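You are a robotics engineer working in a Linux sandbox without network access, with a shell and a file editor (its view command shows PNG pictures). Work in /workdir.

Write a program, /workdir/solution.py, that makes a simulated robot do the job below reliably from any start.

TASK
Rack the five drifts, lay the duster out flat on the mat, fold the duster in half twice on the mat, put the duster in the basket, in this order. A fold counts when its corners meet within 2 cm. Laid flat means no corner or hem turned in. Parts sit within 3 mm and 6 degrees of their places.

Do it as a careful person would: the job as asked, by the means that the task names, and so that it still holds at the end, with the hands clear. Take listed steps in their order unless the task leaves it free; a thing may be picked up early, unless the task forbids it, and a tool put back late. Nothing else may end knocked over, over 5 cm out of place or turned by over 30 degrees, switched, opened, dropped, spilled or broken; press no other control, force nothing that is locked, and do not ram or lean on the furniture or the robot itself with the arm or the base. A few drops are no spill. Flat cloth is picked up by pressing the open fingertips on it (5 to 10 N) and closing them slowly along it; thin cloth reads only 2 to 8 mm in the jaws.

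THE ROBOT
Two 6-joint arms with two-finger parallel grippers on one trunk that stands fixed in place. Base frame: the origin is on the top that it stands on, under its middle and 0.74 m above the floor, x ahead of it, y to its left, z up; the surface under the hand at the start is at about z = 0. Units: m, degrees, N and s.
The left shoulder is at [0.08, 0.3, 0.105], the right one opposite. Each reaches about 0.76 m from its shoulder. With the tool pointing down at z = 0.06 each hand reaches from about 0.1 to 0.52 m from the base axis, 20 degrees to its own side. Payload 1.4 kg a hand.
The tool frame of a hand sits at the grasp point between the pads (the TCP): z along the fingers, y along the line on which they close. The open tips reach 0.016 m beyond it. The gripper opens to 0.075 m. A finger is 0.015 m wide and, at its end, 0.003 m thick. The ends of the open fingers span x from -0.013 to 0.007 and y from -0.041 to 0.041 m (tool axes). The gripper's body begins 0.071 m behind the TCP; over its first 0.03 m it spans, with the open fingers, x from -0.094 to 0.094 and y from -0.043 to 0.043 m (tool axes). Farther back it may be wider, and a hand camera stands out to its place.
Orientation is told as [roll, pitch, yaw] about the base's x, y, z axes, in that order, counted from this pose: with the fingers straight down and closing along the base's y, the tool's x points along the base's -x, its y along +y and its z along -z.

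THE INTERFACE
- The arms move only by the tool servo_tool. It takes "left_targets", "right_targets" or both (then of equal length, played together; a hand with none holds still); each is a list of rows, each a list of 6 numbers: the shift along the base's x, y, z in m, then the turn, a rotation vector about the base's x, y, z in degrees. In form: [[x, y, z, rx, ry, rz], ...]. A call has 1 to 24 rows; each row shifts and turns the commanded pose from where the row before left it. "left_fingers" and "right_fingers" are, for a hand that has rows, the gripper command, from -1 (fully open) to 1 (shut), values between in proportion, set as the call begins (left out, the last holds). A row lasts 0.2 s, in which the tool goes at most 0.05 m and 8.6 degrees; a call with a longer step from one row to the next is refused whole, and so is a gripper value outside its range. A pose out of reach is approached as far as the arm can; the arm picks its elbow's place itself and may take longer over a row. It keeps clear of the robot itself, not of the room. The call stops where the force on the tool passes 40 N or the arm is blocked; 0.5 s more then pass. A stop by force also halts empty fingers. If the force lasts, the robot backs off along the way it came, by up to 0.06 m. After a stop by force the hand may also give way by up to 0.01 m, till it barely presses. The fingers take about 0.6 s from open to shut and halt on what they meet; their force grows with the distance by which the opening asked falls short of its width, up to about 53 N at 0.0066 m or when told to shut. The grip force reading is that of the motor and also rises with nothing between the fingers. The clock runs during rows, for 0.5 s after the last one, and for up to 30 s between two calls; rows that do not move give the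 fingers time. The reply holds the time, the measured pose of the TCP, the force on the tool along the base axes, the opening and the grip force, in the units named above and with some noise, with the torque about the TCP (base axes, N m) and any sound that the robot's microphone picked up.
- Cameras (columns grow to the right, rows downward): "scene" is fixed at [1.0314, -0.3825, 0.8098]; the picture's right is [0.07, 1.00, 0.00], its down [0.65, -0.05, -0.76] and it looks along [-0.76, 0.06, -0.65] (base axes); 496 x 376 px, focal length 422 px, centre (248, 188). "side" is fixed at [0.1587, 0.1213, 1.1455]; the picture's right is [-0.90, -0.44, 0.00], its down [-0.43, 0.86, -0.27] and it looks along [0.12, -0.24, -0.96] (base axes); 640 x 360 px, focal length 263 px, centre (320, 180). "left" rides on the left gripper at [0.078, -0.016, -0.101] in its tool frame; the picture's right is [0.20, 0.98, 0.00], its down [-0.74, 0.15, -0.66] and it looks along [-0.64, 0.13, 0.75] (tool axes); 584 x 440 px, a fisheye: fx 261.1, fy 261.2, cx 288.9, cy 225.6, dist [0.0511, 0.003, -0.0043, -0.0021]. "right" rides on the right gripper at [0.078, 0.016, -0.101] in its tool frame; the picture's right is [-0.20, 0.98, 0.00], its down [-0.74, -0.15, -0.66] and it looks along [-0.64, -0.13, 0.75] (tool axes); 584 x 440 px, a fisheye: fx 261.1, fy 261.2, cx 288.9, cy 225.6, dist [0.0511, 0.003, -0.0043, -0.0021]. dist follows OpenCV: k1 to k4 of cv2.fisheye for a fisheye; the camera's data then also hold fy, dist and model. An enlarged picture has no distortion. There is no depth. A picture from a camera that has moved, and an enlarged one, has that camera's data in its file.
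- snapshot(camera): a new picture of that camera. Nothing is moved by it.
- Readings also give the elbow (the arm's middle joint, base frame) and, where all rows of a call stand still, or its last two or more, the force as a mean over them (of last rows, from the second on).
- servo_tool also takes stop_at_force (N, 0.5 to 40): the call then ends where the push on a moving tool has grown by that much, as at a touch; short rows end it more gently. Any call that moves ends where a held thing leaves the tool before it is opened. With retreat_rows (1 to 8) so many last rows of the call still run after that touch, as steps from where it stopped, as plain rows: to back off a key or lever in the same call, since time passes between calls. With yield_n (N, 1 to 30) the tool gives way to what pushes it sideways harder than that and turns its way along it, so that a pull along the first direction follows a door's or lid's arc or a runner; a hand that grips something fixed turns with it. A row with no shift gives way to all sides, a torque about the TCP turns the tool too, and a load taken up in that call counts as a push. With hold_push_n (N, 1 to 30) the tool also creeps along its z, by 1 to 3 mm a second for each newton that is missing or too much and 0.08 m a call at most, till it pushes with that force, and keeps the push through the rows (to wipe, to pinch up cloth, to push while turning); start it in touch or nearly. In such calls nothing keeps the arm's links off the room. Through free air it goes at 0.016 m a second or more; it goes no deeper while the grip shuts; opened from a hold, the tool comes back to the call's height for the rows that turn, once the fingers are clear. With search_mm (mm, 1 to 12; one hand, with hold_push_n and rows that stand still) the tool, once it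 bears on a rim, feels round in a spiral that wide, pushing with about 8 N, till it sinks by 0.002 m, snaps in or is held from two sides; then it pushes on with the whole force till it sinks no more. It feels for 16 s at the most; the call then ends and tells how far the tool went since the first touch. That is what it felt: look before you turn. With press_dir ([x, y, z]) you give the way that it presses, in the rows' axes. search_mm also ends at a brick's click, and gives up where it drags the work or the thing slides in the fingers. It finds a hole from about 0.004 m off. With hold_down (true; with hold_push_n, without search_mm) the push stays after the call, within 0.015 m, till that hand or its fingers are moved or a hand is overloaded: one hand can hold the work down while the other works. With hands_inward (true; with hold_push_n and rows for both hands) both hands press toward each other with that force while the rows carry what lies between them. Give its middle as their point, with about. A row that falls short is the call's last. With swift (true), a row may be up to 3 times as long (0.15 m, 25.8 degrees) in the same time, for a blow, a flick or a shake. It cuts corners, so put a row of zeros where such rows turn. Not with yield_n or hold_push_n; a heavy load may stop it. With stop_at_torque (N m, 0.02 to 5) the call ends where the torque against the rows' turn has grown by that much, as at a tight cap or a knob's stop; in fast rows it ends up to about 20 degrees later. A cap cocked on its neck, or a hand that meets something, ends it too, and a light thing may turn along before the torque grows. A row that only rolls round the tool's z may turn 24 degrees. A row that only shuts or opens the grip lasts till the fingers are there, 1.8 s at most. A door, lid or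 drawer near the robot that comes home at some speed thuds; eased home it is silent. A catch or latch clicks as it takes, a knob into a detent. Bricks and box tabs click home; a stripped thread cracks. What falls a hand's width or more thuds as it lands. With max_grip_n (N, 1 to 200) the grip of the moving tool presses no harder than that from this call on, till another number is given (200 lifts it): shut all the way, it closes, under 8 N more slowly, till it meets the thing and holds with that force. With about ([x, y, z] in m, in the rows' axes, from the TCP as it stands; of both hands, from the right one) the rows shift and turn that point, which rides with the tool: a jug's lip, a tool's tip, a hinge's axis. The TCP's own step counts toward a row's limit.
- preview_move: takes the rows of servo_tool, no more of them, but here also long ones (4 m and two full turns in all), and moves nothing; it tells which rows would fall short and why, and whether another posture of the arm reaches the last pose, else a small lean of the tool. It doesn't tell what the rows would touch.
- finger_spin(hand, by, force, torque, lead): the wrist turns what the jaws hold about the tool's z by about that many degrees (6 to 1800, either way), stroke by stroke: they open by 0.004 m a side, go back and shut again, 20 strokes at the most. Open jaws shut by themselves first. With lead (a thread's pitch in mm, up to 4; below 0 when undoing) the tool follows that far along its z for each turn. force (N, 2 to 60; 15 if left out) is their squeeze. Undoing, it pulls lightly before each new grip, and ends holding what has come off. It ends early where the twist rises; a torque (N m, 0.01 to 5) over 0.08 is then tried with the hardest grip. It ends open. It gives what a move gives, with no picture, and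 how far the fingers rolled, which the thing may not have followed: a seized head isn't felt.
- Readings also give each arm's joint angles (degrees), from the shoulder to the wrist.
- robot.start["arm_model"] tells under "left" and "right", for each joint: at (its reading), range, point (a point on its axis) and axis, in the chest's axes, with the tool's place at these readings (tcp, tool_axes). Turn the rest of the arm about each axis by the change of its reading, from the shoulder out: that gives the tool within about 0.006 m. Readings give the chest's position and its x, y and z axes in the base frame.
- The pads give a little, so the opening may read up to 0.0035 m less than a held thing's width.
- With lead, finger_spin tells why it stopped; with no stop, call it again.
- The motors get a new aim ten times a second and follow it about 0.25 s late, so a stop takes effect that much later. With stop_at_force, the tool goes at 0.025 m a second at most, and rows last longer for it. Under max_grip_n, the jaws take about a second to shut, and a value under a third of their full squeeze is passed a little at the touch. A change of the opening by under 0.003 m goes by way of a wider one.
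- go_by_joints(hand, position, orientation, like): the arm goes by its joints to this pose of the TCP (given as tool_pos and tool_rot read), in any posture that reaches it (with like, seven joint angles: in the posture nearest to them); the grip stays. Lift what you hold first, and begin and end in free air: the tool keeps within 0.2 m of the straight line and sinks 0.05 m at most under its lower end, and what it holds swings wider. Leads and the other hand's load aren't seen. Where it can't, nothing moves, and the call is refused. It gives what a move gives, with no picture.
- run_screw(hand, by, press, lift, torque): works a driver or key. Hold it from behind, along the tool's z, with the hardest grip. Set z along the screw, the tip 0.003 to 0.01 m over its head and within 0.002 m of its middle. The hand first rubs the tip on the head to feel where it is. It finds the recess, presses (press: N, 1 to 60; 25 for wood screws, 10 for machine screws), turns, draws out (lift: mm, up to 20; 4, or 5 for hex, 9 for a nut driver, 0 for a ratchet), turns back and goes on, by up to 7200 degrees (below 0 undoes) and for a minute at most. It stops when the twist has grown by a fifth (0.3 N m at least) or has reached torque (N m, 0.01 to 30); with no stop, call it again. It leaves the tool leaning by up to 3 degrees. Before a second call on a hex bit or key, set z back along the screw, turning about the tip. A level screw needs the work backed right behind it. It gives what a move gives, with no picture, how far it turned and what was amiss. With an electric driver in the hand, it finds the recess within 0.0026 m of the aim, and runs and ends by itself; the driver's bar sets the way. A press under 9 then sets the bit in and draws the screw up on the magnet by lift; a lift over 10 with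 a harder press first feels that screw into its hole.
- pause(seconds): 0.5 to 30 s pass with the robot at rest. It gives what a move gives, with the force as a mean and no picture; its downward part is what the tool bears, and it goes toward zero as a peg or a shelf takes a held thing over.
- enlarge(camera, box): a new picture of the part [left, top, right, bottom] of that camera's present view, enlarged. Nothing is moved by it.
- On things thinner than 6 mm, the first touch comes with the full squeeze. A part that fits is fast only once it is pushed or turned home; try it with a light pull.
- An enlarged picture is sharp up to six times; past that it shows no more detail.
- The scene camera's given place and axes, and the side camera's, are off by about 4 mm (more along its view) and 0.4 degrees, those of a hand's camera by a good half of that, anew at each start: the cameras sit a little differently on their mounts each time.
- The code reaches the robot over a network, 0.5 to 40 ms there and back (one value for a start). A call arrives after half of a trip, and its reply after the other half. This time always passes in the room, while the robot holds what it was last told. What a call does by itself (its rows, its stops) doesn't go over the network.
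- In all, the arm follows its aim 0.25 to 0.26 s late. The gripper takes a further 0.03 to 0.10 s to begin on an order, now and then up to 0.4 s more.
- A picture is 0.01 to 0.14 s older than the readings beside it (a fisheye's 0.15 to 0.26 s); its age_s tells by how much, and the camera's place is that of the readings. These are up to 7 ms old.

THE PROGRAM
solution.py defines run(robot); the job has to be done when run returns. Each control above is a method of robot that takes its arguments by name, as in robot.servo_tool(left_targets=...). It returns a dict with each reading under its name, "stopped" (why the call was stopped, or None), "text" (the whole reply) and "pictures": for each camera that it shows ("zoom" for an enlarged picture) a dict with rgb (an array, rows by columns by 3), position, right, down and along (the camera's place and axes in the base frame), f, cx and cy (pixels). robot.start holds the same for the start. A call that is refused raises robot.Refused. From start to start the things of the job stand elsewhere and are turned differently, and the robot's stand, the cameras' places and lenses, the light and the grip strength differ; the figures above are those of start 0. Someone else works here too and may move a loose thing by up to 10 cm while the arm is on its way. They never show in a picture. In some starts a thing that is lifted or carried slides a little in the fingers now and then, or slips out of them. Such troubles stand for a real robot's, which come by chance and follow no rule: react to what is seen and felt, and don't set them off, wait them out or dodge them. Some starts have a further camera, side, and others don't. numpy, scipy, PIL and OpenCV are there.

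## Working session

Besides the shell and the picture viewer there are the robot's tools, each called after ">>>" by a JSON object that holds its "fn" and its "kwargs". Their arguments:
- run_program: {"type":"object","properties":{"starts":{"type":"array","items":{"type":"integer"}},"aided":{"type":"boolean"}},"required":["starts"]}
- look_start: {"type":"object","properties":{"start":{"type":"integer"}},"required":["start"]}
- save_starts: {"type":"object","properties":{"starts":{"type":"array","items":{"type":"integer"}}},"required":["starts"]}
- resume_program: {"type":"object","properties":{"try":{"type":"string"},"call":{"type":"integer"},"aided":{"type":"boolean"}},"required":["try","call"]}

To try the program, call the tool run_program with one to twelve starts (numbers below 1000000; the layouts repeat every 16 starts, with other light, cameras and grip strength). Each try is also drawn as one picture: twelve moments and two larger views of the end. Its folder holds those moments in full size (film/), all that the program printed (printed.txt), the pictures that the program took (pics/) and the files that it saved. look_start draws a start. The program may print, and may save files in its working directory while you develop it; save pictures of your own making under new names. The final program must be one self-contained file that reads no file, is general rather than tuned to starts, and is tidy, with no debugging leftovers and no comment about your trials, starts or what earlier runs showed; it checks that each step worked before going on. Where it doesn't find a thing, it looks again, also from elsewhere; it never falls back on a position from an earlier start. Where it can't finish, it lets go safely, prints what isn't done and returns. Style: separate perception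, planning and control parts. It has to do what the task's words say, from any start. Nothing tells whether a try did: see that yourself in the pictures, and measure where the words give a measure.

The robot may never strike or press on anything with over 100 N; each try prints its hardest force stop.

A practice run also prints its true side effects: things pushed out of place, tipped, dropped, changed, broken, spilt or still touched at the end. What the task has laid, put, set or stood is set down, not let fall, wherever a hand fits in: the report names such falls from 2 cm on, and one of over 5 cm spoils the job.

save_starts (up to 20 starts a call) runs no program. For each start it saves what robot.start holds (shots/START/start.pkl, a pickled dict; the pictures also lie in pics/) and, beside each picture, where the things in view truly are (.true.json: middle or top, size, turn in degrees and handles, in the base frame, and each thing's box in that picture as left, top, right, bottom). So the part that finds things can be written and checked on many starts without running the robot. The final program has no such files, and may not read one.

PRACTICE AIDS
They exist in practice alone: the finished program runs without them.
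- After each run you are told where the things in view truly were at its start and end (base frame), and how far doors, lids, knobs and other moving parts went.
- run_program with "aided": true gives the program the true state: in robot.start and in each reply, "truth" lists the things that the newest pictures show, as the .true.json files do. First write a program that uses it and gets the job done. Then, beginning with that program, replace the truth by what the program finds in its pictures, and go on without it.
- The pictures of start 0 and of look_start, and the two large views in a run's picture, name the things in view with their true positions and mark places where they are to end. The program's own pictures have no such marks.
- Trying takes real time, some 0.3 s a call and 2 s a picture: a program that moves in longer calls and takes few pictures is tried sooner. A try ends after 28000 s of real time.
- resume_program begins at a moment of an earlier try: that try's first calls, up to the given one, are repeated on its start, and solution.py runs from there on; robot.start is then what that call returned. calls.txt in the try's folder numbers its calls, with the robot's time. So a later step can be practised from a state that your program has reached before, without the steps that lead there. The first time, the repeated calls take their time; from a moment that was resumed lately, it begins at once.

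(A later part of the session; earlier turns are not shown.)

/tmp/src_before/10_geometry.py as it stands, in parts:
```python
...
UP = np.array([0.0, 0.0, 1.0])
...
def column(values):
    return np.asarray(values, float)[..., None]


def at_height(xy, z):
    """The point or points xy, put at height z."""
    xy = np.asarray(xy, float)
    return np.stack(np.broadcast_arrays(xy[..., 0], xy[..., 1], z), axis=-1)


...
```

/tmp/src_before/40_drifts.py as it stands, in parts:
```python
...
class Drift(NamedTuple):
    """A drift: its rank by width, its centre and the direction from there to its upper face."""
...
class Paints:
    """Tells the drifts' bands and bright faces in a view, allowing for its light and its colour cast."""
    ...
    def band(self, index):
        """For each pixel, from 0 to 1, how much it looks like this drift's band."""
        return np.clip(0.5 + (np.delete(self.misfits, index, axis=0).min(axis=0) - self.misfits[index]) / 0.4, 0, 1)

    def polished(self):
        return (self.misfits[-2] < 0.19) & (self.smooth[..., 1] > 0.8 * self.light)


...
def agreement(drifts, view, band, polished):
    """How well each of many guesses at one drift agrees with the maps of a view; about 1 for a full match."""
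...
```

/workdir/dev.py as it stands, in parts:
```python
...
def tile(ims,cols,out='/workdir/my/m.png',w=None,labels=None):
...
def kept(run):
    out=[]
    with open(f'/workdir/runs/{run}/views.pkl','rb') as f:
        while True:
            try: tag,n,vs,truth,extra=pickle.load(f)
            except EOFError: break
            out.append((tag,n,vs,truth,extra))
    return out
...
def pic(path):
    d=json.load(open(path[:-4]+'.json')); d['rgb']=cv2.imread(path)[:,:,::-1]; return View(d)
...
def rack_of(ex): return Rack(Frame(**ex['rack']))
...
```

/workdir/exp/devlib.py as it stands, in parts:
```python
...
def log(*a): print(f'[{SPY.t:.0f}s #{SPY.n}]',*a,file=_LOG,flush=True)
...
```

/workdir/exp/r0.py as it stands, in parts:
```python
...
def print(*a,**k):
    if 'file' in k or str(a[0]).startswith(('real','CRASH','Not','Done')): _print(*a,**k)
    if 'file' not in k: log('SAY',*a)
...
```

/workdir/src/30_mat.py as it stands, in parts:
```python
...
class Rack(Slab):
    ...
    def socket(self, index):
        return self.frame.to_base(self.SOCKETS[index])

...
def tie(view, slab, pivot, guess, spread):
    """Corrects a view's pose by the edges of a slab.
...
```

```bash
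cd /workdir && cat src/82_duster.py
```

```text
# ======================================================================================
# The job: the duster
# ======================================================================================

PINCH_PUSH = {"hold_push_n": 8, "press_dir": [0, 0, -1]}
STROKE_PUSH = {"hold_push_n": 5, "press_dir": [0, 0, -1]}
CARRY = 0.14
MOST_ATTEMPTS, MOST_MOVES = 8, 24


class Dusting:
    """Lays the duster flat on the mat, folds it twice and puts it in the basket."""

    def __init__(self, rig, mat, rack):
        self.rig, self.mat, self.rack = rig, mat, rack
        self.random = np.random.default_rng(0)
        self.views, self.basket = [], None
        self.holding = set()

    def run(self):
        for _ in range(MOST_ATTEMPTS):
            try:
                self.stow(self.fold_again(self.fold(self.flatten())))
                return
            except Mishap as mishap:
                print(f"The duster: {mishap}.")
                self.let_go()
        raise GiveUp("the duster would not stay folded")

    # ---------------------------------------------------------------- looking

    def glance(self, reach=0.25):
        """The duster's outline as the cameras show it from where they are, or None."""
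        middle = at_height(self.mat.frame.centre + [0.04, reach - 0.25], 0.0)
        self.views = [self.rig.look_closer(camera, middle, reach) for camera in self.rig.fixed] + list(map(self.rig.look, HANDS))
        return find_duster(self.views, self.mat, self.rack)

    def survey(self):
        """Finds the basket and the duster's outline, with both hands out of the way."""
        rig = self.rig
        for left, right, reach in ((lookout(LEFT, self.mat), lookout(RIGHT, self.mat), 0.25),
                                   (overlooking(LEFT, 20), overlooking(RIGHT, 35), 0.42),
                                   (lookout(LEFT, self.mat), overlooking(RIGHT, -30), 0.42)):
            any(rig.travel({LEFT: left, RIGHT: right}, opening=JAW_SPAN) for _ in range(3))
            outline = self.glance(reach)
            self.basket = find_basket(self.views + list(map(rig.look, rig.fixed)), self.mat)
            if self.basket and outline and outline.tips and (reach > 0.25 or self.mat.beyond(outline.middle) < 0):
                return outline
        raise GiveUp("the duster was not found" if self.basket else "the basket was not found")

    def check_unmoved(self, outline):
        view = self.rig.look_closer(next(iter(self.rig.fixed)), at_height(outline.middle, 0.0), 0.28)
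        need(not has_moved(self.views[0], view, self.mat), "it is not where it was")

    # ---------------------------------------------------------------- handling

    def holds(self, hand):
        return 0.0004 < self.rig.opening(hand) < 0.02

    def hover_over(self, poses, opening):
        need(self.rig.travel({hand: within_reach(hand, pose.moved(0.045 * UP)) for hand, pose in poses.items()}, opening), "the way was blocked")
        for hand in poses:
            self.rig.look(hand)

    def touch_down(self, poses, opening=None):
        self.rig.line(shifted(poses, 0.015 * UP), opening=opening)
        self.rig.settle(shifted(poses, 0.013 * UP), within=0.003, tries=2)
        need(self.rig.line(shifted(poses, -0.004 * UP), speed=CREEP, free=False), "the hand did not get down to it")

    def shut_on_cloth(self, hands):
        """Presses the open fingertips down and shuts them along the cloth."""
        self.rig.hold(hands, rows=5, **PINCH_PUSH)
        self.rig.hold(hands, rows=6, opening=0.0, **PINCH_PUSH)
        self.holding.update(hands)
        self.lift(hands, 0.025, opening=0.0)

    def lift(self, hands, height, opening=None):
        goals = {hand: self.rig.pose(hand).moved(height * UP) for hand in hands}
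        self.rig.line(goals, opening=opening)
        self.rig.settle(goals, within=0.012, tries=2)

    def pinch(self, grips, outline):
        """Takes hold of the cloth; a hand that misses tries once more, a little farther in."""
        self.hover_over({hand: grip.pose for hand, grip in grips.items()}, JAW_SPAN)
        self.check_unmoved(outline)
        for deeper in (0.0, 0.007):
            poses = {hand: grip.pose.moved(at_height(deeper * grip.tip.inward, 0.0)) for hand, grip in grips.items()}
            self.touch_down(poses, {hand: grips[hand].opening + deeper for hand in poses})
            self.shut_on_cloth(poses)
            grips = {hand: grip for hand, grip in grips.items() if not self.holds(hand)}
            if not grips:
                return
        raise Mishap("the fingers missed it")

    def carry(self, *stretches):
        for stations in stretches:
            need(self.rig.line(*stations, speed=CARRY, opening=0.0), "the move was cut short")
            need(all(map(self.holds, self.holding)), "it slipped out of the fingers")

    def release(self, hands):
        """Opens the fingers just above the cloth and draws them back."""
        rig = self.rig
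        poses = {hand: rig.pose(hand) for hand in hands}
        rig.hold(poses, rows=2, opening={hand: min(0.05, 0.016 / (abs(pose.axes[2, 1]) + 1e-3)) for hand, pose in poses.items()})
        back = {hand: pose.moved(0.01 * UP - 0.025 * pose.axes[:, 2]) for hand, pose in poses.items()}
        rig.line(back, shifted(back, 0.03 * UP), speed=2 * CREEP)
        self.holding -= set(poses)

    def let_go(self):
        """Lowers whatever the hands still hold onto the mat and opens them."""
        rig = self.rig
        self.holding = set(filter(self.holds, self.holding))
        tips = {hand: rig.pose(hand).at(TIP) for hand in self.holding}
        if not tips:
            return
        middle = np.mean(list(tips.values()), axis=0)
        if middle[2] > 0.07:
            for hand in set(HANDS) - self.holding:
                rig.travel({hand: lookout(hand, self.mat)}, opening=JAW_SPAN)
            shift = at_height(flat_place(self.mat) + [0.03, 0.03] - middle[:2], 0.0)
            rig.line({hand: rig.pose(hand).moved(shift) for hand in tips})
        for z, speed in ((0.05, SLOW), (0.025, CREEP)):
            rig.line({hand: set_lower(hand, rig.pose(hand), z) for hand in tips}, speed=speed)
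        self.release(tips)

    def stroke(self, starts, ends):
        """Presses shut fingertips on the cloth and draws it along the mat, each hand from its start to its end."""
        rig, poses = self.rig, pressing(starts)
        self.hover_over(poses, 0.01)
        self.touch_down(poses)
        rig.hold(poses, rows=3, **STROKE_PUSH)
        for overshoot in (0.0, 1.0):
            tips = {hand: rig.pose(hand).at(TIP) for hand in poses}
            aims = pressing({hand: end + overshoot * np.clip(end - tips[hand][:2], -0.03, 0.03) for hand, end in ends.items()})
            rig.line({hand: aim.moved((tips[hand][2] - CLOTH_LEVEL) * UP) for hand, aim in aims.items()},
                     speed=2 * CREEP, free=False, **STROKE_PUSH)
        self.lift(poses, 0.05)

    def gather(self, neck, back):
        """Shuts the right hand round all the corners that lie at a neck, and round those that it holds already.

        To see that none is left, it lifts them and draws them back towards this bearing. Returns the neck that it took.
        """
        rig = self.rig
        for _ in range(3):
            poses = {RIGHT: at_neck(neck)}
            if RIGHT in self.holding:
                rig.line(shifted(poses, 0.04 * UP), shifted(poses, 0.018 * UP))
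                rig.look(RIGHT)
                rig.settle(shifted(poses, 0.015 * UP), within=0.003, tries=2)
            self.touch_down(poses, JAW_SPAN)
            self.shut_on_cloth(poses)
            need(self.holds(RIGHT), "the fingers missed its corners")
            self.carry([shifted(poses, at_height(0.055 * heading(back), 0.06))])
            outline = self.glance()
            if not cloth_left_at(neck, self.views):
                return neck
            neck = need(outline, "it was lost from sight").neck(neck.yaw)
        raise Mishap("a corner would not come along")

    # ---------------------------------------------------------------- the steps

    def next_move(self, outline, last, passed_over):
        """A tip is drawn out, two opposite corners make a triangle, an edge opens it, and the table's rim smooths it."""
        move = None
        if last != "failed":
            if outline.area > (0.6 if last in ("edge", "rim") else 0.8):
                move = laying_over_rim(outline, self.mat) or laying_by_edge(outline, self.mat)
            move = move or (laying_by_edge if last == "diagonal" else laying_by_diagonal)(outline, self.mat)
        return move or drawing_out(tip_to_draw(outline, passed_over, self.mat, self.basket, self.random), self.mat)

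    def draw_back(self):
        """Draws a duster that hangs over the table's rim back to its place on the mat."""
        outline = self.survey()
        left, right = outline.tip_towards(135).point, outline.tip_towards(-135).point
        need(0.22 < length(left - right) < 0.34 and abs(swivel_for(left, right)) < 30, "its near hem is out of shape")
        hem, half = flat_place(self.mat) - [DUSTER_SIDE / 2, 0.0], np.array([0.0, length(left - right) / 2 + 0.003])
        self.stroke(stroke_spots(left, right), stroke_spots(hem + half, hem - half))

    def flatten(self):
        """Moves the duster until it lies flat on the mat. Returns its outline."""
        last, passed_over, failures = None, np.full(2, np.inf), 0
        for _ in range(MOST_MOVES):
            outline = self.survey()
            if is_spread(outline) and self.mat.beyond(outline.rim).max() < 0.015:
                return outline
            move = self.next_move(outline, "failed" if failures > 1 else last, passed_over)
            try:
                self.pinch(move.grips, outline)
                self.carry(*move.stretches)
                self.release(move.grips)
                last, passed_over = move.kind, self.rig.pose(RIGHT).at(TIP)[:2]
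                if move.kind == "rim":
                    self.draw_back()
                failures = 0
            except Mishap as mishap:
                print(f"The duster: {mishap}.")
                self.let_go()
                passed_over, failures = move.grips[RIGHT].spot, failures + 1
        raise GiveUp("the duster would not lie flat")

    def fold(self, flat):
        """Folds the flat duster in half. The left hand keeps hold of the crease. Returns the outline."""
        move = first_fold(flat, self.mat)
        self.pinch(move.grips, flat)
        self.carry(*move.stretches)
        self.release([RIGHT])
        self.rig.travel({RIGHT: lookout(RIGHT, self.mat)}, opening=JAW_SPAN)
        outline = self.glance()
        need(outline and is_halved(outline), "the first fold is not true")
        return outline

    def fold_again(self, halved):
        """Hangs the halved duster by one end, trails the other one and brings the two together. Returns the outline."""
        rig, neck = self.rig, halved.neck(45.0)
        aside = {LEFT: making_way(rig.pose(LEFT).at(TIP), at_neck(neck), self.basket)}
        self.carry([aside])
        rig.settle(aside, within=0.004)
        self.hover_over({RIGHT: at_neck(neck)}, JAW_SPAN)
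        self.gather(need(self.glance(), "it was lost from sight").neck(45.0), -90.0)
        left, right = (rig.pose(hand).at(TIP)[:2] for hand in HANDS)
        span = length(left - neck.centre) - 0.006
        self.carry(*trailing_end(left, right, span, self.mat))
        neck = need(self.glance(), "it was lost from sight").neck(TRAIL_BEARING + 135)
        self.carry(doubling_back(neck, span))
        self.release([LEFT])
        rig.travel({LEFT: lookout(LEFT, self.mat)}, opening=JAW_SPAN)
        place = {RIGHT: at_neck(self.gather(neck, neck.yaw + 180))}
        self.carry([shifted(place, 0.03 * UP), shifted(place, 0.01 * UP)])
        self.release([RIGHT])
        outline = self.survey()
        need(is_quartered(outline), "the second fold is not true")
        return outline

    def stow(self, quartered):
        """Takes the folded duster by its four corners and lays it in the basket."""
        neck = quartered.neck(TRAIL_BEARING + 135)
        self.hover_over({RIGHT: at_neck(neck)}, JAW_SPAN)
        neck = self.gather(neck, neck.yaw + 180)
        self.rig.travel({LEFT: overlooking(LEFT, 20)})
        self.carry(stowing(neck, self.basket))
        self.release([RIGHT])
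        outline = self.survey()
        need(is_quartered(outline) and self.basket.beyond(outline.rim).max() < 0, "it does not lie folded in the basket")
```

```bash
cd /workdir && cat exp/devlib.py exp/r0.py exp/g0.py exp/k0.py exp/k1.py; cat dev.py; cat show; cat fake.py
```

```text
# ---------------- development only ----------------
import pickle, time, traceback
np.set_printoptions(suppress=True,linewidth=200,precision=3)
_LOG=open('log.txt','w')
def log(*a): print(f'[{SPY.t:.0f}s #{SPY.n}]',*a,file=_LOG,flush=True)
class Spy:
    def __init__(s,robot):
        global SPY; SPY=s
        s.r=robot; s.Refused=robot.Refused; s.start=dict(robot.start); s.t=0; s.n=0; s.truth={}; s.last={}; s.t0=time.time()
        s.see(s.start)
        if 'left_tool_pos' not in s.start: s.start.update({k:v for k,v in s.pause(seconds=0.5).items() if k!='pictures'})
        s.start['pictures']=dict(s.start.get('pictures') or {}); s.start['pictures'].pop('zoom',None)
        if 'scene' not in s.start['pictures']:
            for c in ('scene','side'): s.start['pictures'].update(s.snapshot(camera=c)['pictures'])
    def see(s,r):
        s.t=r.get('time_s',s.t); s.last.update({k:v for k,v in r.items() if k!='pictures'})
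        for t in r.get('truth') or []: s.truth[t['name']]=t
    def __getattr__(s,name):
        def f(**k):
            r=getattr(s.r,name)(**k); s.n+=1; s.see(r)
            if r.get('stopped'): log('  STOPPED:',r['stopped'])
            for l in r['text'].split('\n'):
                if not l.startswith(('left_','right_','time_s','chest','taken','left joints','right joints','stops so','stopped in')) and 'times;' not in l: log('  txt:',l[:200],*([r.get('left_joint angles'),r.get('right_joint angles')] if 'reach' in l else []))
            return r
        return f
def pack(v):
    d=dict(v.__dict__); d['rgb']=cv2.imencode('.png',v.rgb.astype(np.uint8))[1]; d['clear']=cv2.imencode('.png',v.clear)[1]; return d
def keep(tag,views,**extra):
    with open('views.pkl','ab') as f: pickle.dump((tag,SPY.n,[pack(v) for v in views],dict(SPY.truth),extra),f)
def cloth_truth(tag=''):
    t=SPY.truth.get('duster')
    if t: log(tag,'TRUE',t['own_corners'],t['lies_open'],t['top_z']); return np.array(t['own_corners'])
def show(rig,h,tag=''):
    log(tag,h,rig.pose(h).at(TIP),'w',rig.opening(h),'F',SPY.last.get(h+'_wrist_force'),'g',SPY.last.get(h+'_grasp_force'))
def run(robot):
    try: main(Spy(robot))
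    except Exception as e:
        log(traceback.format_exc()); print('CRASH',repr(e)[:200],[(f.name,f.lineno) for f in traceback.extract_tb(e.__traceback__)][-4:])
    print('real',round(time.time()-SPY.t0),'cpu',round(time.process_time()))
def true_drift(i,rack):
    t=SPY.truth.get(DRIFT_NAMES[i]+' bearing drift')
    if t and 'mat' in SPY.truth: return at_height(rack.frame.to_base(np.array(t['centre'][:2])-SPY.truth['mat']['top'][:2]+[0.005,0.335]),t['centre'][2]),t['tilt']
    return np.full(3,np.nan),None
mm=lambda v:(1000*np.asarray(v)).round(1).tolist()
def after(cls,name):
    old=getattr(cls,name)
    def deco(f):
        def g(s,*a,**k):
            r=old(s,*a,**k); f(s,r,*a,**k); return r
        setattr(cls,name,g)
    return deco
_print=print
def print(*a,**k):
    if 'file' in k or str(a[0]).startswith(('real','CRASH','Not','Done')): _print(*a,**k)
    if 'file' not in k: log('SAY',*a)
@after(Racking,'survey')
def _(s,r): log('SURVEY',s.rack.filled*1,[(i,round(1000*float(np.nan_to_num(length(d.centre-true_drift(i,s.rack)[0])))),round(float(np.degrees(np.arccos(d.axis[2]))))) for i,d in s.drifts.items() if not s.rack.filled[i]])
@after(Racking,'between_fingers')
def _(s,r,d,doubt):
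    P=s.rig.pose(RIGHT); t,tl=true_drift(d.index,s.rack); b=(r or d.in_tool(P)).in_base(P)
    log('  FING',d.index,'NONE' if r is None else '','chg',mm(b.foot-d.foot),'err',mm(b.centre-t),'tilt',tl,round(float(np.degrees(np.arccos(min(1,b.axis[2])))),1),'slant',round(slant(b.in_tool(P))),'head',mm(b.in_tool(P).head))
@after(Rig,'line')
def _(s,r,*a,**k):
    R=globals().get('RK')
    if R and R.held and k.get('speed')==CREEP: log('  DOWN',mm(R.held.in_base(s.pose(RIGHT)).foot-at_height(R.rack.socket(R.held.index),0)),SPY.last['right_wrist_force'])
@after(Racking,'__init__')
def _(s,r,*a): globals()['RK']=s
def setup(robot):
    rig=Rig(robot)
    mat=find_slab(Mat,rig.look_closer('scene',np.array([0.22,-0.25,0]),0.35),Chart.around(np.array([0.22,-0.25]),0.35,0.005)); rig.tie_to(mat)
    rack=Rack(Frame(mat.frame.centre+[-0.005,-0.335],0.0))
    return Dusting(rig,mat,rack)
def racked(robot):
    rig=Rig(robot); rack=search_for(rig,Rack,np.array([0.24,-0.6]),0.24,(-88,-40,-65))
    try:
        if not globals().get('SKIP'): Racking(rig,rack).run()
    except GiveUp as e: print('Not racked',e)
    log('RACKED')
    return Dusting(rig,search_for(rig,Mat,np.array([0.22,-0.25]),0.35,(-47,0,30)),rack)
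def corner_tips(o):
    """near-right, far-right, far-left, near-left"""
    return [max(o.tips,key=lambda t:t.point@d) for d in ([-1,-1],[1,-1],[1,1],[-1,1])]
def peek(D,tag='peek'): keep(tag,[D.rig.look_closer('scene',at_height(D.mat.frame.centre+[0.08,0],0.05),0.27)],mat=D.mat.frame.__dict__); cloth_truth(tag)
@after(Rig,"hold")
def _(s,r,hands,*a,**k):
    if 'hold_push_n' in k and k.get('opening') is None: log('  press',{h:(mm(s.pose(h).at(TIP)),SPY.last[h+'_wrist_force'][2]) for h in hands})
def open_out(D,most=9):
    last,held=None,np.full(2,np.inf)
    for _ in range(most):
        o=D.survey(); move=None
        if last=='edge' and o.area>0.5: return o
        if o.area>0.62 or last=='diagonal': move=laying_by_edge(o,D.mat)
        if not move and last!='diagonal': move=laying_by_diagonal(o,D.mat)
        move=move or drawing_out(tip_to_draw(o,held,D.random),D.mat)
        if D.carry_out(move,o): last,held=move.kind,D.rig.pose(RIGHT).at(TIP)[:2]
def drag_back(D,o):
    c=corner_tips(o); goal=flat_place(D.mat).corners([DUSTER_SIDE-0.05]*2)
    D.stroke({RIGHT:c[0].point+0.035*c[0].inward,LEFT:c[3].point+0.035*c[3].inward},{RIGHT:goal[0],LEFT:goal[3]})
    log('STROKED',{h:mm(D.rig.pose(h).at(TIP)[:2]-goal[i]) for h,i in ((RIGHT,0),(LEFT,3))})
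def ex(s): return dict(mat=s.mat.frame.__dict__,rack=s.rack.frame.__dict__)
def spread():
    t=SPY.truth.get('duster')
    if not t: return ''
    c=np.array(t['own_corners']); return ' '.join(f'{i}{j}:{1000*length(c[i]-c[j]):.0f}' for i,j in itertools.combinations(range(4),2) if length(c[i]-c[j])<0.1)+f' open {t["lies_open"]}'
PHASE=['state']
def before(cls,name):
    old=getattr(cls,name)
    def deco(f):
        def g(s,*a,**k):
            f(s,*a,**k); return old(s,*a,**k)
        setattr(cls,name,g)
    return deco
for _n in ('flatten','fold','fold_again','stow'):
    @before(Dusting,_n)
    def _(s,*a,_n=_n): PHASE[0]='state' if _n=='flatten' else _n; log('PHASE',_n,spread())
@after(Dusting,'stow')
def _(s,r,*a): log('PHASE done',spread())
@after(Dusting,'glance')
def _(s,r,*a):
    cloth_truth('STATE'); keep(PHASE[0],s.views,**ex(s))
    if r: log('  area',round(r.area,2),mm(r.sides()),spread(),*([[(mm(t.point),round(float(t.cover),2)) for t in r.tips]] if PHASE[0]=='state' else []))
@after(Dusting,'next_move')
def _(s,move,*a): log('MOVED',move.kind,True,{h:(mm(g.spot),round(g.yaw),round(float(np.degrees(np.arccos(min(1,-g.pose.axes[2,2]))))),round(float(g.opening),3),round(g.cost)) for h,g in move.grips.items()})
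@after(Dusting,'shut_on_cloth')
def _(s,r,hands): log('  shut',{h:(s.rig.opening(h),SPY.last[h+'_grasp_force']) for h in hands})
@before(Dusting,'shut_on_cloth')
def _(s,hands):
    if PHASE[0]!='state':
        for h in hands: keep('tip',[s.rig.look_closer(h,s.rig.pose(h).at(TIP),0.06)],**ex(s))
@before(Dusting,'gather')
def _(s,neck,back): log('GATHER',mm(neck.centre))
def main(robot):
    D=setup(robot); rig=D.rig
    o=D.survey(); n=o.neck(-20.0); tip=o.rim[np.argmax(o.rim@heading(-20))]
    for depth,spread_to,w in ((0.035,None,0.008),(0.015,None,0.008),(0.035,0.04,0.004)):
        P={RIGHT:at_neck(Frame(n.to_base([n.to_local(tip)[0]-depth,0]),-20.0))}
        D.hover_over(P,w); rig.line(shifted(P,0.004*UP),speed=CREEP,free=False); rig.hold(P,rows=8,**PINCH_PUSH)
        if spread_to: rig.hold(P,rows=4,opening=spread_to,**PINCH_PUSH)
        keep('tip',[rig.look_closer(RIGHT,rig.pose(RIGHT).at(TIP),0.06)],**ex(D))
        D.lift(P,0.06); keep('sc',[rig.look_closer('scene',at_height(n.centre,0.01),0.09)],**ex(D)); D.glance()
"""offline helpers"""
import glob,pickle,sys,json,time
for _f in sorted(glob.glob('/workdir/src/*.py')): exec(compile(open(_f).read(),_f,'exec'))
np.set_printoptions(suppress=True,linewidth=200,precision=4)
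def shots(run):
    out=[]
    with open(f'/workdir/runs/{run}/shots.pkl','rb') as f:
        while True:
            try: tag,cam,pic,st=pickle.load(f)
            except EOFError: break
            pic['rgb']=cv2.imdecode(pic['rgb'],1); out.append((tag,cam,pic,st))
    return out
def pose_of(st,h): return Pose(np.array(st[h+'_tool_pos']),Rotation.from_euler('xyz',st[h+'_tool_rot'],degrees=True).as_matrix()@FINGERS_DOWN)
def view_of(pic,st):
    v=View(pic)
    for h in HANDS: v.hide(arm_parts(h,pose_of(st,h),st[h+"_grip_width"],False))
    return v
def tile(ims,cols,out='/workdir/my/m.png',w=None,labels=None):
    ims=[np.ascontiguousarray(np.clip(i,0,255).astype(np.uint8)) for i in ims]
    ims=[np.dstack([i]*3) if i.ndim==2 else i for i in ims]
    if w: ims=[cv2.resize(i,(w,i.shape[0]*w//i.shape[1]),interpolation=cv2.INTER_AREA) for i in ims]
    if labels:
        for i,l in zip(ims,labels): cv2.putText(i,str(l),(2,11),0,0.4,(0,0,0),2); cv2.putText(i,str(l),(2,11),0,0.4,(255,255,255),1)
    H=max(i.shape[0] for i in ims);W=max(i.shape[1] for i in ims)
    ims=[np.pad(i,((0,H-i.shape[0]),(0,W-i.shape[1]),(0,0))) for i in ims]
    while len(ims)%cols: ims.append(ims[0]*0)
    cv2.imwrite(out,np.vstack([np.hstack(ims[i:i+cols]) for i in range(0,len(ims),cols)])[:,:,::-1])
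def true(st,name): return next(t for t in st['truth'] if t['name'].startswith(name))
def kept(run):
    out=[]
    with open(f'/workdir/runs/{run}/views.pkl','rb') as f:
        while True:
            try: tag,n,vs,truth,extra=pickle.load(f)
            except EOFError: break
            out.append((tag,n,vs,truth,extra))
    return out
def unpack(d):
    v=View.__new__(View); v.__dict__.update(d); v.rgb=cv2.imdecode(d['rgb'],1).astype(np.float32); v.clear=cv2.imdecode(d['clear'],0); return v
def top(v,chart,z=0.004):
    rgb,sh=v.look_up(at_height(chart.places(),z)); return rgb*(0.45+0.55*sh[...,None])
def states(run,which=(0,),w=230,tag_='state',cell=0.0015):
    ims=[];lab=[]
    for tag,n,vs,truth,ex in kept(run):
        if tag!=tag_: continue
        c=ex['mat']['centre']; ch=Chart(c-[0.17,0.27],c+[0.28,0.3],cell)
        for k in which:
            im=np.ascontiguousarray(top(unpack(vs[k]),ch))
            for i,p in enumerate(truth.get('duster',{}).get('own_corners',[])): cv2.putText(im,str(i),tuple((ch.pixel(p)+[-6,6]).astype(int).tolist()),0,0.6,(0,160,255),2)
            ims.append(im); lab.append(f'{run[9:]} #{n} {truth.get("duster",{}).get("lies_open","")}')
    return ims,lab
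def pic(path):
    d=json.load(open(path[:-4]+'.json')); d['rgb']=cv2.imread(path)[:,:,::-1]; return View(d)
NAMES=['red','purple','blue','green','orange']
def rack_of(ex): return Rack(Frame(**ex['rack']))
def true_drifts(tr,rack):
    r0=np.array(tr['mat']['top'][:2])+[-0.005,-0.335]
    return [(Drift(i,at_height(rack.frame.to_base(np.array(tr[n+' bearing drift']['centre'][:2])-r0),tr[n+' bearing drift']['centre'][2]),UP),tr[n+' bearing drift']['tilt']) for i,n in enumerate(NAMES)]
def raws(run,k=0,tag_='state'):
    R=[(unpack(vs[k]).rgb,f'{run[9:]} #{n} {tr.get("duster",{}).get("lies_open","")}') for tag,n,vs,tr,ex in kept(run) if tag==tag_ and len(vs)>k]
    return [r[0] for r in R],[r[1] for r in R]
def state(run,n0):
    for tag,n,vs,tr,ex in kept(run):
        if n==n0 and tag=='state':
            mat=Mat(Frame(**ex['mat'])); views=[unpack(v) for v in vs]
            return find_duster(views,mat,rack_of(ex)),mat,views,tr
def replay(move,mat,verbose=True):
    now={h:lookout(h,mat) for h in HANDS}; now.update({h:g.pose.moved(0.03*UP) for h,g in move.grips.items()})
    for stations in move.stretches:
        paths={h:straight(h,now[h],*(s[h] for s in stations),count=2+6//len(stations)) for h in stations[0]}
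        paths=steered(paths,now)
        for i in range(len(paths[RIGHT])):
            now={**now,**{h:p[i] for h,p in paths.items()}}
            if verbose: print(' '.join(f'{h[0]} {now[h].at(TIP).round(2)} {joint_angles(h,now[h]).round().astype(int)} b{gap_to_body(h,now[h]):.3f}' for h in paths),f'gap {gap_between_arms(now):.3f}')
        if verbose: print()
def story(run):
    """top views of the states, labelled with the move that led to each"""
    import re
    ev=[(int(m[1]),(m[3] or 's')[0]+('!' if m[4]=='False' else '')) for m in re.finditer(r'#(\d+)\] (MOVED (\w+) (\w+)|STROKED)',open(f'/workdir/runs/{run}/log.txt').read())]
    ims,lab=states(run); out=[]
    for l in lab:
        n=int(l.split('#')[1].split()[0]); b=[k for m,k in ev if m<n]; out.append(l+' '+(b[-1].upper() if b else ''))
    return ims,out
def film(run,cols=4,w=420,k=0):
    R=[(unpack(vs[min(k,len(vs)-1)]).rgb,f'{run[9:]} #{n} {tag}') for tag,n,vs,tr,ex in kept(run)]
    tile([r[0] for r in R],cols,w=w,labels=[r[1] for r in R])
#!/bin/bash
cd /workdir; r=$(ls runs | tail -1); echo $r; cut -c1-170 runs/$r/log.txt | grep -v -e "'name'" -e " press " -e "SAY real"; python3 - <<F
from dev import *
film('$r',cols=${1:-4},w=${2:-380})
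F
"""kinematic stand-in for the robot: catches crashes before a real run"""
import sys,pickle,os,time,numpy as np
os.makedirs('/tmp/fk',exist_ok=True); os.chdir('/tmp/fk')
exec(compile(open('/workdir/solution.py').read(),'/workdir/solution.py','exec'))
class Fake:
    class Refused(Exception): pass
    def __init__(s,n):
        import json
        s.start=pickle.load(open(f'/workdir/shots/{n}/start.pkl','rb')); s.start['truth']=json.load(open(f'/workdir/shots/{n}/pics/000_scene.true.json'))['things']; s.st=dict(s.start); s.st['text']='time_s'; s.calls=0
    def servo_tool(s,**k):
        s.calls+=1
        for h in HANDS:
            if h+'_targets' not in k: continue
            rows=np.array(k[h+'_targets']); assert len(rows)<=24 and length(rows[:,:3]).max()<=0.05*(3 if k.get("swift") else 1) and length(rows[:,3:]).max()<=8.6,rows
            P=Pose(np.array(s.st[h+'_tool_pos']),Rotation.from_euler('xyz',s.st[h+'_tool_rot'],degrees=True).as_matrix())
            for r in rows: P=P.changed(r)
            s.st[h+'_tool_pos']=P.position.tolist(); s.st[h+'_tool_rot']=Rotation.from_matrix(P.axes).as_euler('xyz',degrees=True).tolist()
            if h+'_fingers' in k: s.st[h+'_grip_width']=max(0.002,(1-k[h+'_fingers'])*0.0375); s.st[h+'_grasp_force']=50
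        s.st['time_s']+=0.2*len(rows)+0.5
        return dict(s.st)
    def pause(s,seconds): return dict(s.st)
    def snapshot(s,camera): return dict(text='time_s',stopped=None,pictures={camera:s.start['pictures'][camera]})
    def enlarge(s,camera,box): return dict(text='time_s',stopped=None,pictures={'zoom':s.start['pictures'][camera]})
f=Fake(int(sys.argv[1]) if len(sys.argv)>1 else 0)
if len(sys.argv)>2: exec(sys.argv[2])
run(f); print('calls',f.calls,'time',f.st['time_s'])
```

```bash
cd /workdir && grep -h "DOWN" runs/018_*/log.txt runs/020_*/log.txt | sed 's/.*DOWN //' | python3 -c "
import sys,re,numpy as np
R=np.array([[float(x) for x in re.findall(r'-?\d+\.?\d*',l)] for l in sys.stdin])
R=R[np.hypot(R[:,0],R[:,1])<15]
print(np.sort(R[:,2]).round(1).tolist())
"; grep -n -B6 -A6 "DOWN.*, 1[5-8]\.[0-9]\] " runs/020_start56/log.txt | cut -c1-200 | head -60; ls runs/020_start56 runs/020_start56/pics | head -20
```

```text
[5.9, 6.4, 6.8, 7.2, 7.3, 7.4, 7.6, 7.6, 7.9, 8.0, 8.1, 8.3, 8.3, 8.4, 8.4, 8.4, 8.4, 8.4, 8.5, 8.5, 8.6, 8.6, 8.7, 8.7, 8.8, 8.8, 8.8, 8.9, 9.0, 9.0, 9.0, 9.1, 9.1, 9.2, 9.3, 9.3, 9.4, 9.4, 9.4, 9.4, 9.4, 9.5, 9.7, 9.7, 9.7, 9.8, 9.9, 9.9, 9.9, 10.0, 10.0, 10.1, 10.1, 10.2, 10.2, 10.3, 10.4, 10.6, 10.7, 10.7, 10.7, 10.7, 10.8, 10.9, 10.9, 11.1, 11.1, 11.2, 11.3, 11.6, 11.7, 11.8, 11.8, 12.1, 12.2, 12.5, 12.6, 12.7, 12.7, 12.8, 12.8, 12.9, 12.9, 13.1, 13.1, 13.2, 13.2, 13.3, 13.3, 13.8, 14.1, 14.3, 14.4, 14.4, 14.6, 15.3, 15.6, 15.7, 15.8, 16.0, 16.3, 17.0, 17.1, 17.6, 18.5, 19.3, 19.3, 19.4, 19.6, 19.7, 19.8, 20.0, 20.7, 20.7, 20.7, 20.7, 20.7, 20.9, 20.9, 21.3, 21.3, 21.6, 21.6, 21.8, 21.9, 22.0, 22.1, 22.1, 22.1, 22.3, 22.3, 22.3, 22.4, 22.4, 22.4, 22.5, 22.6, 22.6, 22.6, 22.6, 22.7, 22.7, 22.8, 22.9, 22.9, 22.9, 22.9, 23.0, 23.0, 23.1, 23.3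, 23.3, 23.3, 23.4, 23.5, 23.5, 23.5, 23.5, 23.6, 23.6, 23.7, 23.7, 23.7, 23.8, 23.9, 23.9, 23.9, 23.9, 24.0, 24.0, 24.0, 24.1, 24.2, 24.3, 24.3, 24.3, 24.3, 24.4, 24.4, 24.5, 24.6, 24.6, 24.7, 24.8, 24.9, 25.0, 25.0, 25.0, 25.1, 25.1, 25.1, 25.2, 25.2, 25.3, 25.5, 25.6, 25.6, 25.8, 25.9, 25.9, 26.1, 26.2, 26.3, 26.4, 26.5, 26.7, 27.0, 27.2, 27.7, 27.8, 27.9, 27.9, 28.5, 28.8]
37-[210s #196]   DOWN [-0.3, 0.6, 20.7] [-0.1, -4.6, 13.2]
38-[211s #199]   FING 4  chg [0.1, -0.2, 0.8] err [0.9, -0.5, -3.7] tilt 178 0.3 slant -1 head [-2.1, 0.1, -6.0]
39-[217s #204]   DOWN [-1.7, 2.7, 22.7] [1.6, -2.4, 13.7]
40-[218s #207]   FING 4  chg [0.4, 0.5, 1.8] err [0.4, -0.3, 0.3] tilt 178 0.8 slant -2 head [0.5, 0.6, -8.0]
41-[225s #213]   DOWN [-0.9, 3.7, 24.9] [0.8, -3.1, 14.8]
42-[226s #216]   FING 4  chg [-0.4, -0.8, 0.0] err [0.7, 0.4, 0.9] tilt 178 0.7 slant -2 head [1.1, 0.5, -8.6]
43:[233s #222]   DOWN [-0.6, 6.7, 16.3] [-0.7, -0.7, 5.8]
44-[238s #228] SURVEY [1 1 1 1 1] []
45-[238s #228] RACKED
46-[245s #235] STATE TRUE [[0.201, -0.309, 0.004], [0.139, -0.246, 0.004], [0.286, -0.221, 0.004], [0.314, -0.307, 0.004]] 0.2 0.086
47-[245s #235]   area 0.19 tips [([146.4, -250.7], 0.24), ([200.4, -325.7], 0.32), ([285.9, -307.7], 0.38), ([329.4, -279.2], 0.32), ([291.9, -207.2], 0.39), ([270.9, -157.7], 0.37), ([221.4, -156.2],
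48-[255s #240]   press {'right': ([303.2, -280.0, 5.9], 10.7)}
49-[263s #242]   pinched {'right': 0.0031}
runs/020_start56:
calls.txt
film
film.png
log.txt
pics
printed.txt
solution.py
views.pkl

runs/020_start56/pics:
000_left.json
000_left.png
000_right.json
000_right.png
000_scene.json
000_scene.png
000_side.json
000_side.png
002_zoom.json
```

```bash
cd /workdir && for r in 020_start56 020_start58 020_start63; do echo $r; grep -E "DOWN|SAY|STOPPED" runs/$r/log.txt | cut -c1-110 | head -22; done; sed -n 1,60p runs/020_start56/calls.txt | cut -c1-150 | tail -22
```

```text
020_start56
[23s #22]   DOWN [-2.6, 3.1, 23.3] [2.1, -3.0, 15.2]
[31s #31]   DOWN [0.2, -0.5, 9.0] [1.3, -1.6, 2.4]
[47s #45]   STOPPED: stopped in row 10 (right hand): the held thing left the tool; the commanded pose is now t
[47s #45] SAY The orange drift: it did not get to the rack.
[70s #69]   DOWN [-0.0, -1.7, 22.5] [0.8, -4.3, 4.5]
[79s #78]   DOWN [-1.3, -1.8, 7.3] [1.1, -2.1, 0.1]
[107s #105]   DOWN [0.5, 1.4, 22.8] [0.0, 0.5, 14.6]
[115s #114]   DOWN [-1.2, 2.6, 23.9] [0.8, -2.2, 14.4]
[121s #121]   DOWN [-1.4, 2.8, 24.7] [0.6, -2.3, 17.0]
[126s #127]   DOWN [0.7, -1.0, 12.8] [0.2, -0.2, 9.2]
[152s #152]   DOWN [1.0, -2.6, 9.4] [-1.1, -0.9, 0.3]
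[184s #174]   DOWN [158.6, 32.4, 3.0] [0.6, 0.8, 2.6]
[210s #196]   DOWN [-0.3, 0.6, 20.7] [-0.1, -4.6, 13.2]
[217s #204]   DOWN [-1.7, 2.7, 22.7] [1.6, -2.4, 13.7]
[225s #213]   DOWN [-0.9, 3.7, 24.9] [0.8, -3.1, 14.8]
[233s #222]   DOWN [-0.6, 6.7, 16.3] [-0.7, -0.7, 5.8]
[421s #322] SAY The duster: the fingers missed it.
[501s #366] SAY real 601 cpu 29
020_start58
[23s #23]   DOWN [-0.8, 0.6, 9.4] [-0.9, -1.2, 0.4]
[46s #46]   DOWN [-1.7, 3.4, 20.7] [1.0, -3.1, 12.6]
[54s #55]   DOWN [-1.8, 2.5, 24.0] [0.7, -2.3, 14.2]
[59s #61]   DOWN [-1.5, 2.6, 25.2] [0.9, -2.5, 11.9]
[66s #69]   DOWN [-0.0, 0.3, 15.6] [0.8, -1.3, 5.7]
[88s #91]   DOWN [0.5, -0.0, 9.1] [-0.2, -1.2, 6.4]
[113s #115]   DOWN [-0.4, -0.5, 20.7] [-1.5, -1.2, 13.5]
[119s #123]   DOWN [-0.9, -0.9, 7.6] [-0.4, 0.3, 3.0]
[128s #131] SAY The orange drift: it is not where it was.
[151s #155]   DOWN [1.2, -6.5, 25.9] [1.8, -0.6, 13.7]
[159s #164]   DOWN [-0.7, -0.1, 10.0] [0.6, 0.4, -0.1]
[246s #209]   STOPPED: stopped in row 1 (right hand): the force on the tool passed its limit at 40 N (the read
[278s #224] SAY The duster: the move was cut short.
[284s #226]   STOPPED: stopped in row 3 (right hand): the force on the tool passed its limit at 46 N (the read
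[436s #310] SAY real 543 cpu 23
020_start63
[22s #22]   DOWN [-0.5, -0.2, 10.1] [0.0, 0.3, -1.0]
[43s #44]   DOWN [1.1, -1.6, 6.8] [0.2, -0.2, 0.1]
[65s #66]   DOWN [-0.1, -0.6, 9.7] [0.3, 0.4, -0.4]
[88s #90]   DOWN [1.5, -1.6, 8.4] [0.3, -0.8, 1.7]
[111s #112]   DOWN [0.2, 1.2, 24.4] [-1.9, 0.8, 17.2]
[118s #120]   DOWN [0.5, 0.1, 7.2] [0.6, -0.4, 1.3]
[274s #200] SAY The duster: the move was cut short.
[394s #265] SAY real 527 cpu 20
39 39.6 s snapshot
40 41.2 s servo_tool
41 42.8 s servo_tool
42 44.3 s servo_tool
43 44.3 s snapshot
44 44.4 s enlarge
45 47.1 s servo_tool
46 48.0 s servo_tool
47 49.6 s servo_tool
48 51.4 s servo_tool
49 51.4 s snapshot
50 51.5 s enlarge
51 51.5 s enlarge
52 54.9 s servo_tool
53 55.0 s snapshot
54 55.0 s enlarge
55 55.1 s enlarge
56 57.8 s servo_tool
57 57.9 s snapshot
58 59.3 s servo_tool
59 60.8 s servo_tool
60 61.8 s servo_tool
```

```bash
cd /workdir && cat > /tmp/t1.py <<'E'
from dev import *
import re,os
for run in ['020_start56','020_start57','020_start58','020_start59','020_start61','020_start63','020_start66','020_start70','020_start71']:
    n=int(re.search(r'#(\d+)\] RACKED',open(f'runs/{run}/log.txt').read())[1])
    ex=kept(run)[0][4]; rack=rack_of(ex); rack.filled[:]=True
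    fs=[f for f in sorted(glob.glob(f'runs/{run}/pics/*.png')) if n-3<int(os.path.basename(f)[:3])<=n]
    P=[]
    for f in fs:
        v=pic(f); tie(v,rack,v.position,np.zeros(6),np.diag(np.repeat([0.008,3.0 if 'right' in f else 1.1],3)**2)); P.append(Paints(v))
    out=[]
    for i in range(5):
        up=np.arange(-0.002,0.02,0.002)
        g=Drift(i,at_height(rack.socket(i),rack.top+0.025)+column(up)*UP,np.tile(UP,(len(up),1)))
        sc=np.array([agreement(g,p.view,p.band(i),p.polished()) for p in P])
        out.append((round(1000*up[sc.sum(0).argmax()]),round(float(sc.sum(0).max()),1),(1000*up[sc.argmax(1)]).round().astype(int).tolist()))
    print(run,[os.path.basename(f) for f in fs],out)
E
python3 - < /tmp/t1.py
```

```text
020_start56 ['226_right.png', '227_zoom.png'] [(-2, 0.0, [-2, -2]), (0, 1.0, [-2, 4]), (-2, 0.4, [-2, -2]), (0, 0.8, [-2, 0]), (0, 0.1, [0, 0])]
020_start57 ['258_zoom.png', '259_zoom.png'] [(-2, 1.8, [-2, -2]), (-2, 0.0, [-2, -2]), (-2, 1.2, [-2, -2]), (0, 1.3, [0, -2]), (0, 1.8, [0, -2])]
020_start58 ['168_zoom.png', '170_right.png'] [(4, 0.0, [-2, 4]), (-2, 0.3, [-2, -2]), (-2, 0.2, [-2, -2]), (0, 0.1, [-2, 0]), (16, 0.5, [-2, 16])]
020_start59 ['184_right.png', '185_zoom.png'] [(0, 1.5, [0, -2]), (-2, 1.1, [4, -2]), (0, 0.8, [0, -2]), (0, 1.1, [0, 0]), (10, 1.0, [10, -2])]Traceback (most recent call last):
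  File "<stdin>", line 15, in <module>
numpy.exceptions.AxisError: axis 1 is out of bounds for array of dimension 1
```

```bash
cd /workdir && cat sub.py && grep -n -E "SURVEY|SAY|STOPPED" runs/020_start65/log.txt | cut -c1-160 | head -30
```

```text
def sub(f,a,b):
    s=open(f).read(); assert s.count(a)==1,(f,s.count(a),a); open(f,'w').write(s.replace(a,b))
def cut(f,a,b,new=''):
    """replace from marker a up to (not including) marker b; b=None -> end of file"""
    s=open(f).read(); i=s.index(a); j=len(s) if b is None else s.index(b,i); open(f,'w').write(s[:i]+new+s[j:])
1:[9s #10] SURVEY [0 0 0 0 0] [(0, 2, 0), (1, 1, 0), (2, 3, 0), (3, 3, 0), (4, 2, 0)]
5:[30s #33] SURVEY [0 0 0 0 0] [(0, 3, 0), (1, 4, 73), (2, 2, 0), (3, 2, 0), (4, 4, 0)]
8:[52s #51]   STOPPED: stopped in row 6 (right hand): the force on the tool passed its limit at 40 N (the readings are from after the stop); the commanded pose 
16:[79s #82] SURVEY [1 0 0 0 0] [(1, 2, 68), (2, 3, 0), (3, 4, 0), (4, 3, 0)]
26:[124s #130] SURVEY [1 0 1 0 0] [(1, 2, 74), (3, 3, 0), (4, 4, 0)]
30:[149s #153] SURVEY [1 0 1 0 1] [(1, 2, 79), (3, 3, 0)]
40:[200s #203] SURVEY [1 0 1 1 1] [(1, 1, 85)]
41:[204s #205] SAY The purple drift: it is not where it was.
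42:[207s #209] SURVEY [1 0 1 1 1] [(1, 1, 89)]
43:[211s #211] SAY The purple drift: it is not where it was.
44:[214s #215] SURVEY [1 0 1 1 1] [(1, 1, 80)]
45:[218s #217] SAY The purple drift: it is not where it was.
46:[222s #221] SURVEY [1 0 1 1 1] [(1, 2, 81)]
47:[226s #223] SAY The purple drift: it is not where it was.
48:[229s #227] SURVEY [1 0 1 1 1] [(1, 1, 85)]
49:[232s #229] SAY The purple drift: it is not where it was.
50:[236s #233] SURVEY [1 0 1 1 1] [(1, 1, 84)]
51:[240s #235] SAY The purple drift: it is not where it was.
52:[243s #239] SURVEY [1 0 1 1 1] [(1, 1, 89)]
53:[247s #241] SAY The purple drift: it is not where it was.
54:[250s #245] SURVEY [1 0 1 1 1] [(1, 2, 76)]
55:[254s #247] SAY The purple drift: it is not where it was.
56:[258s #251] SURVEY [1 0 1 1 1] [(1, 2, 89)]
57:[262s #253] SAY The purple drift: it is not where it was.
58:[265s #257] SURVEY [1 0 1 1 1] [(1, 1, 85)]
59:[269s #259] SAY The purple drift: it is not where it was.
60:[272s #263] SURVEY [1 0 1 1 1] [(1, 2, 82)]
61:[276s #265] SAY The purple drift: it is not where it was.
62:[280s #269] SURVEY [1 0 1 1 1] [(1, 1, 86)]
63:[284s #271] SAY The purple drift: it is not where it was.
```

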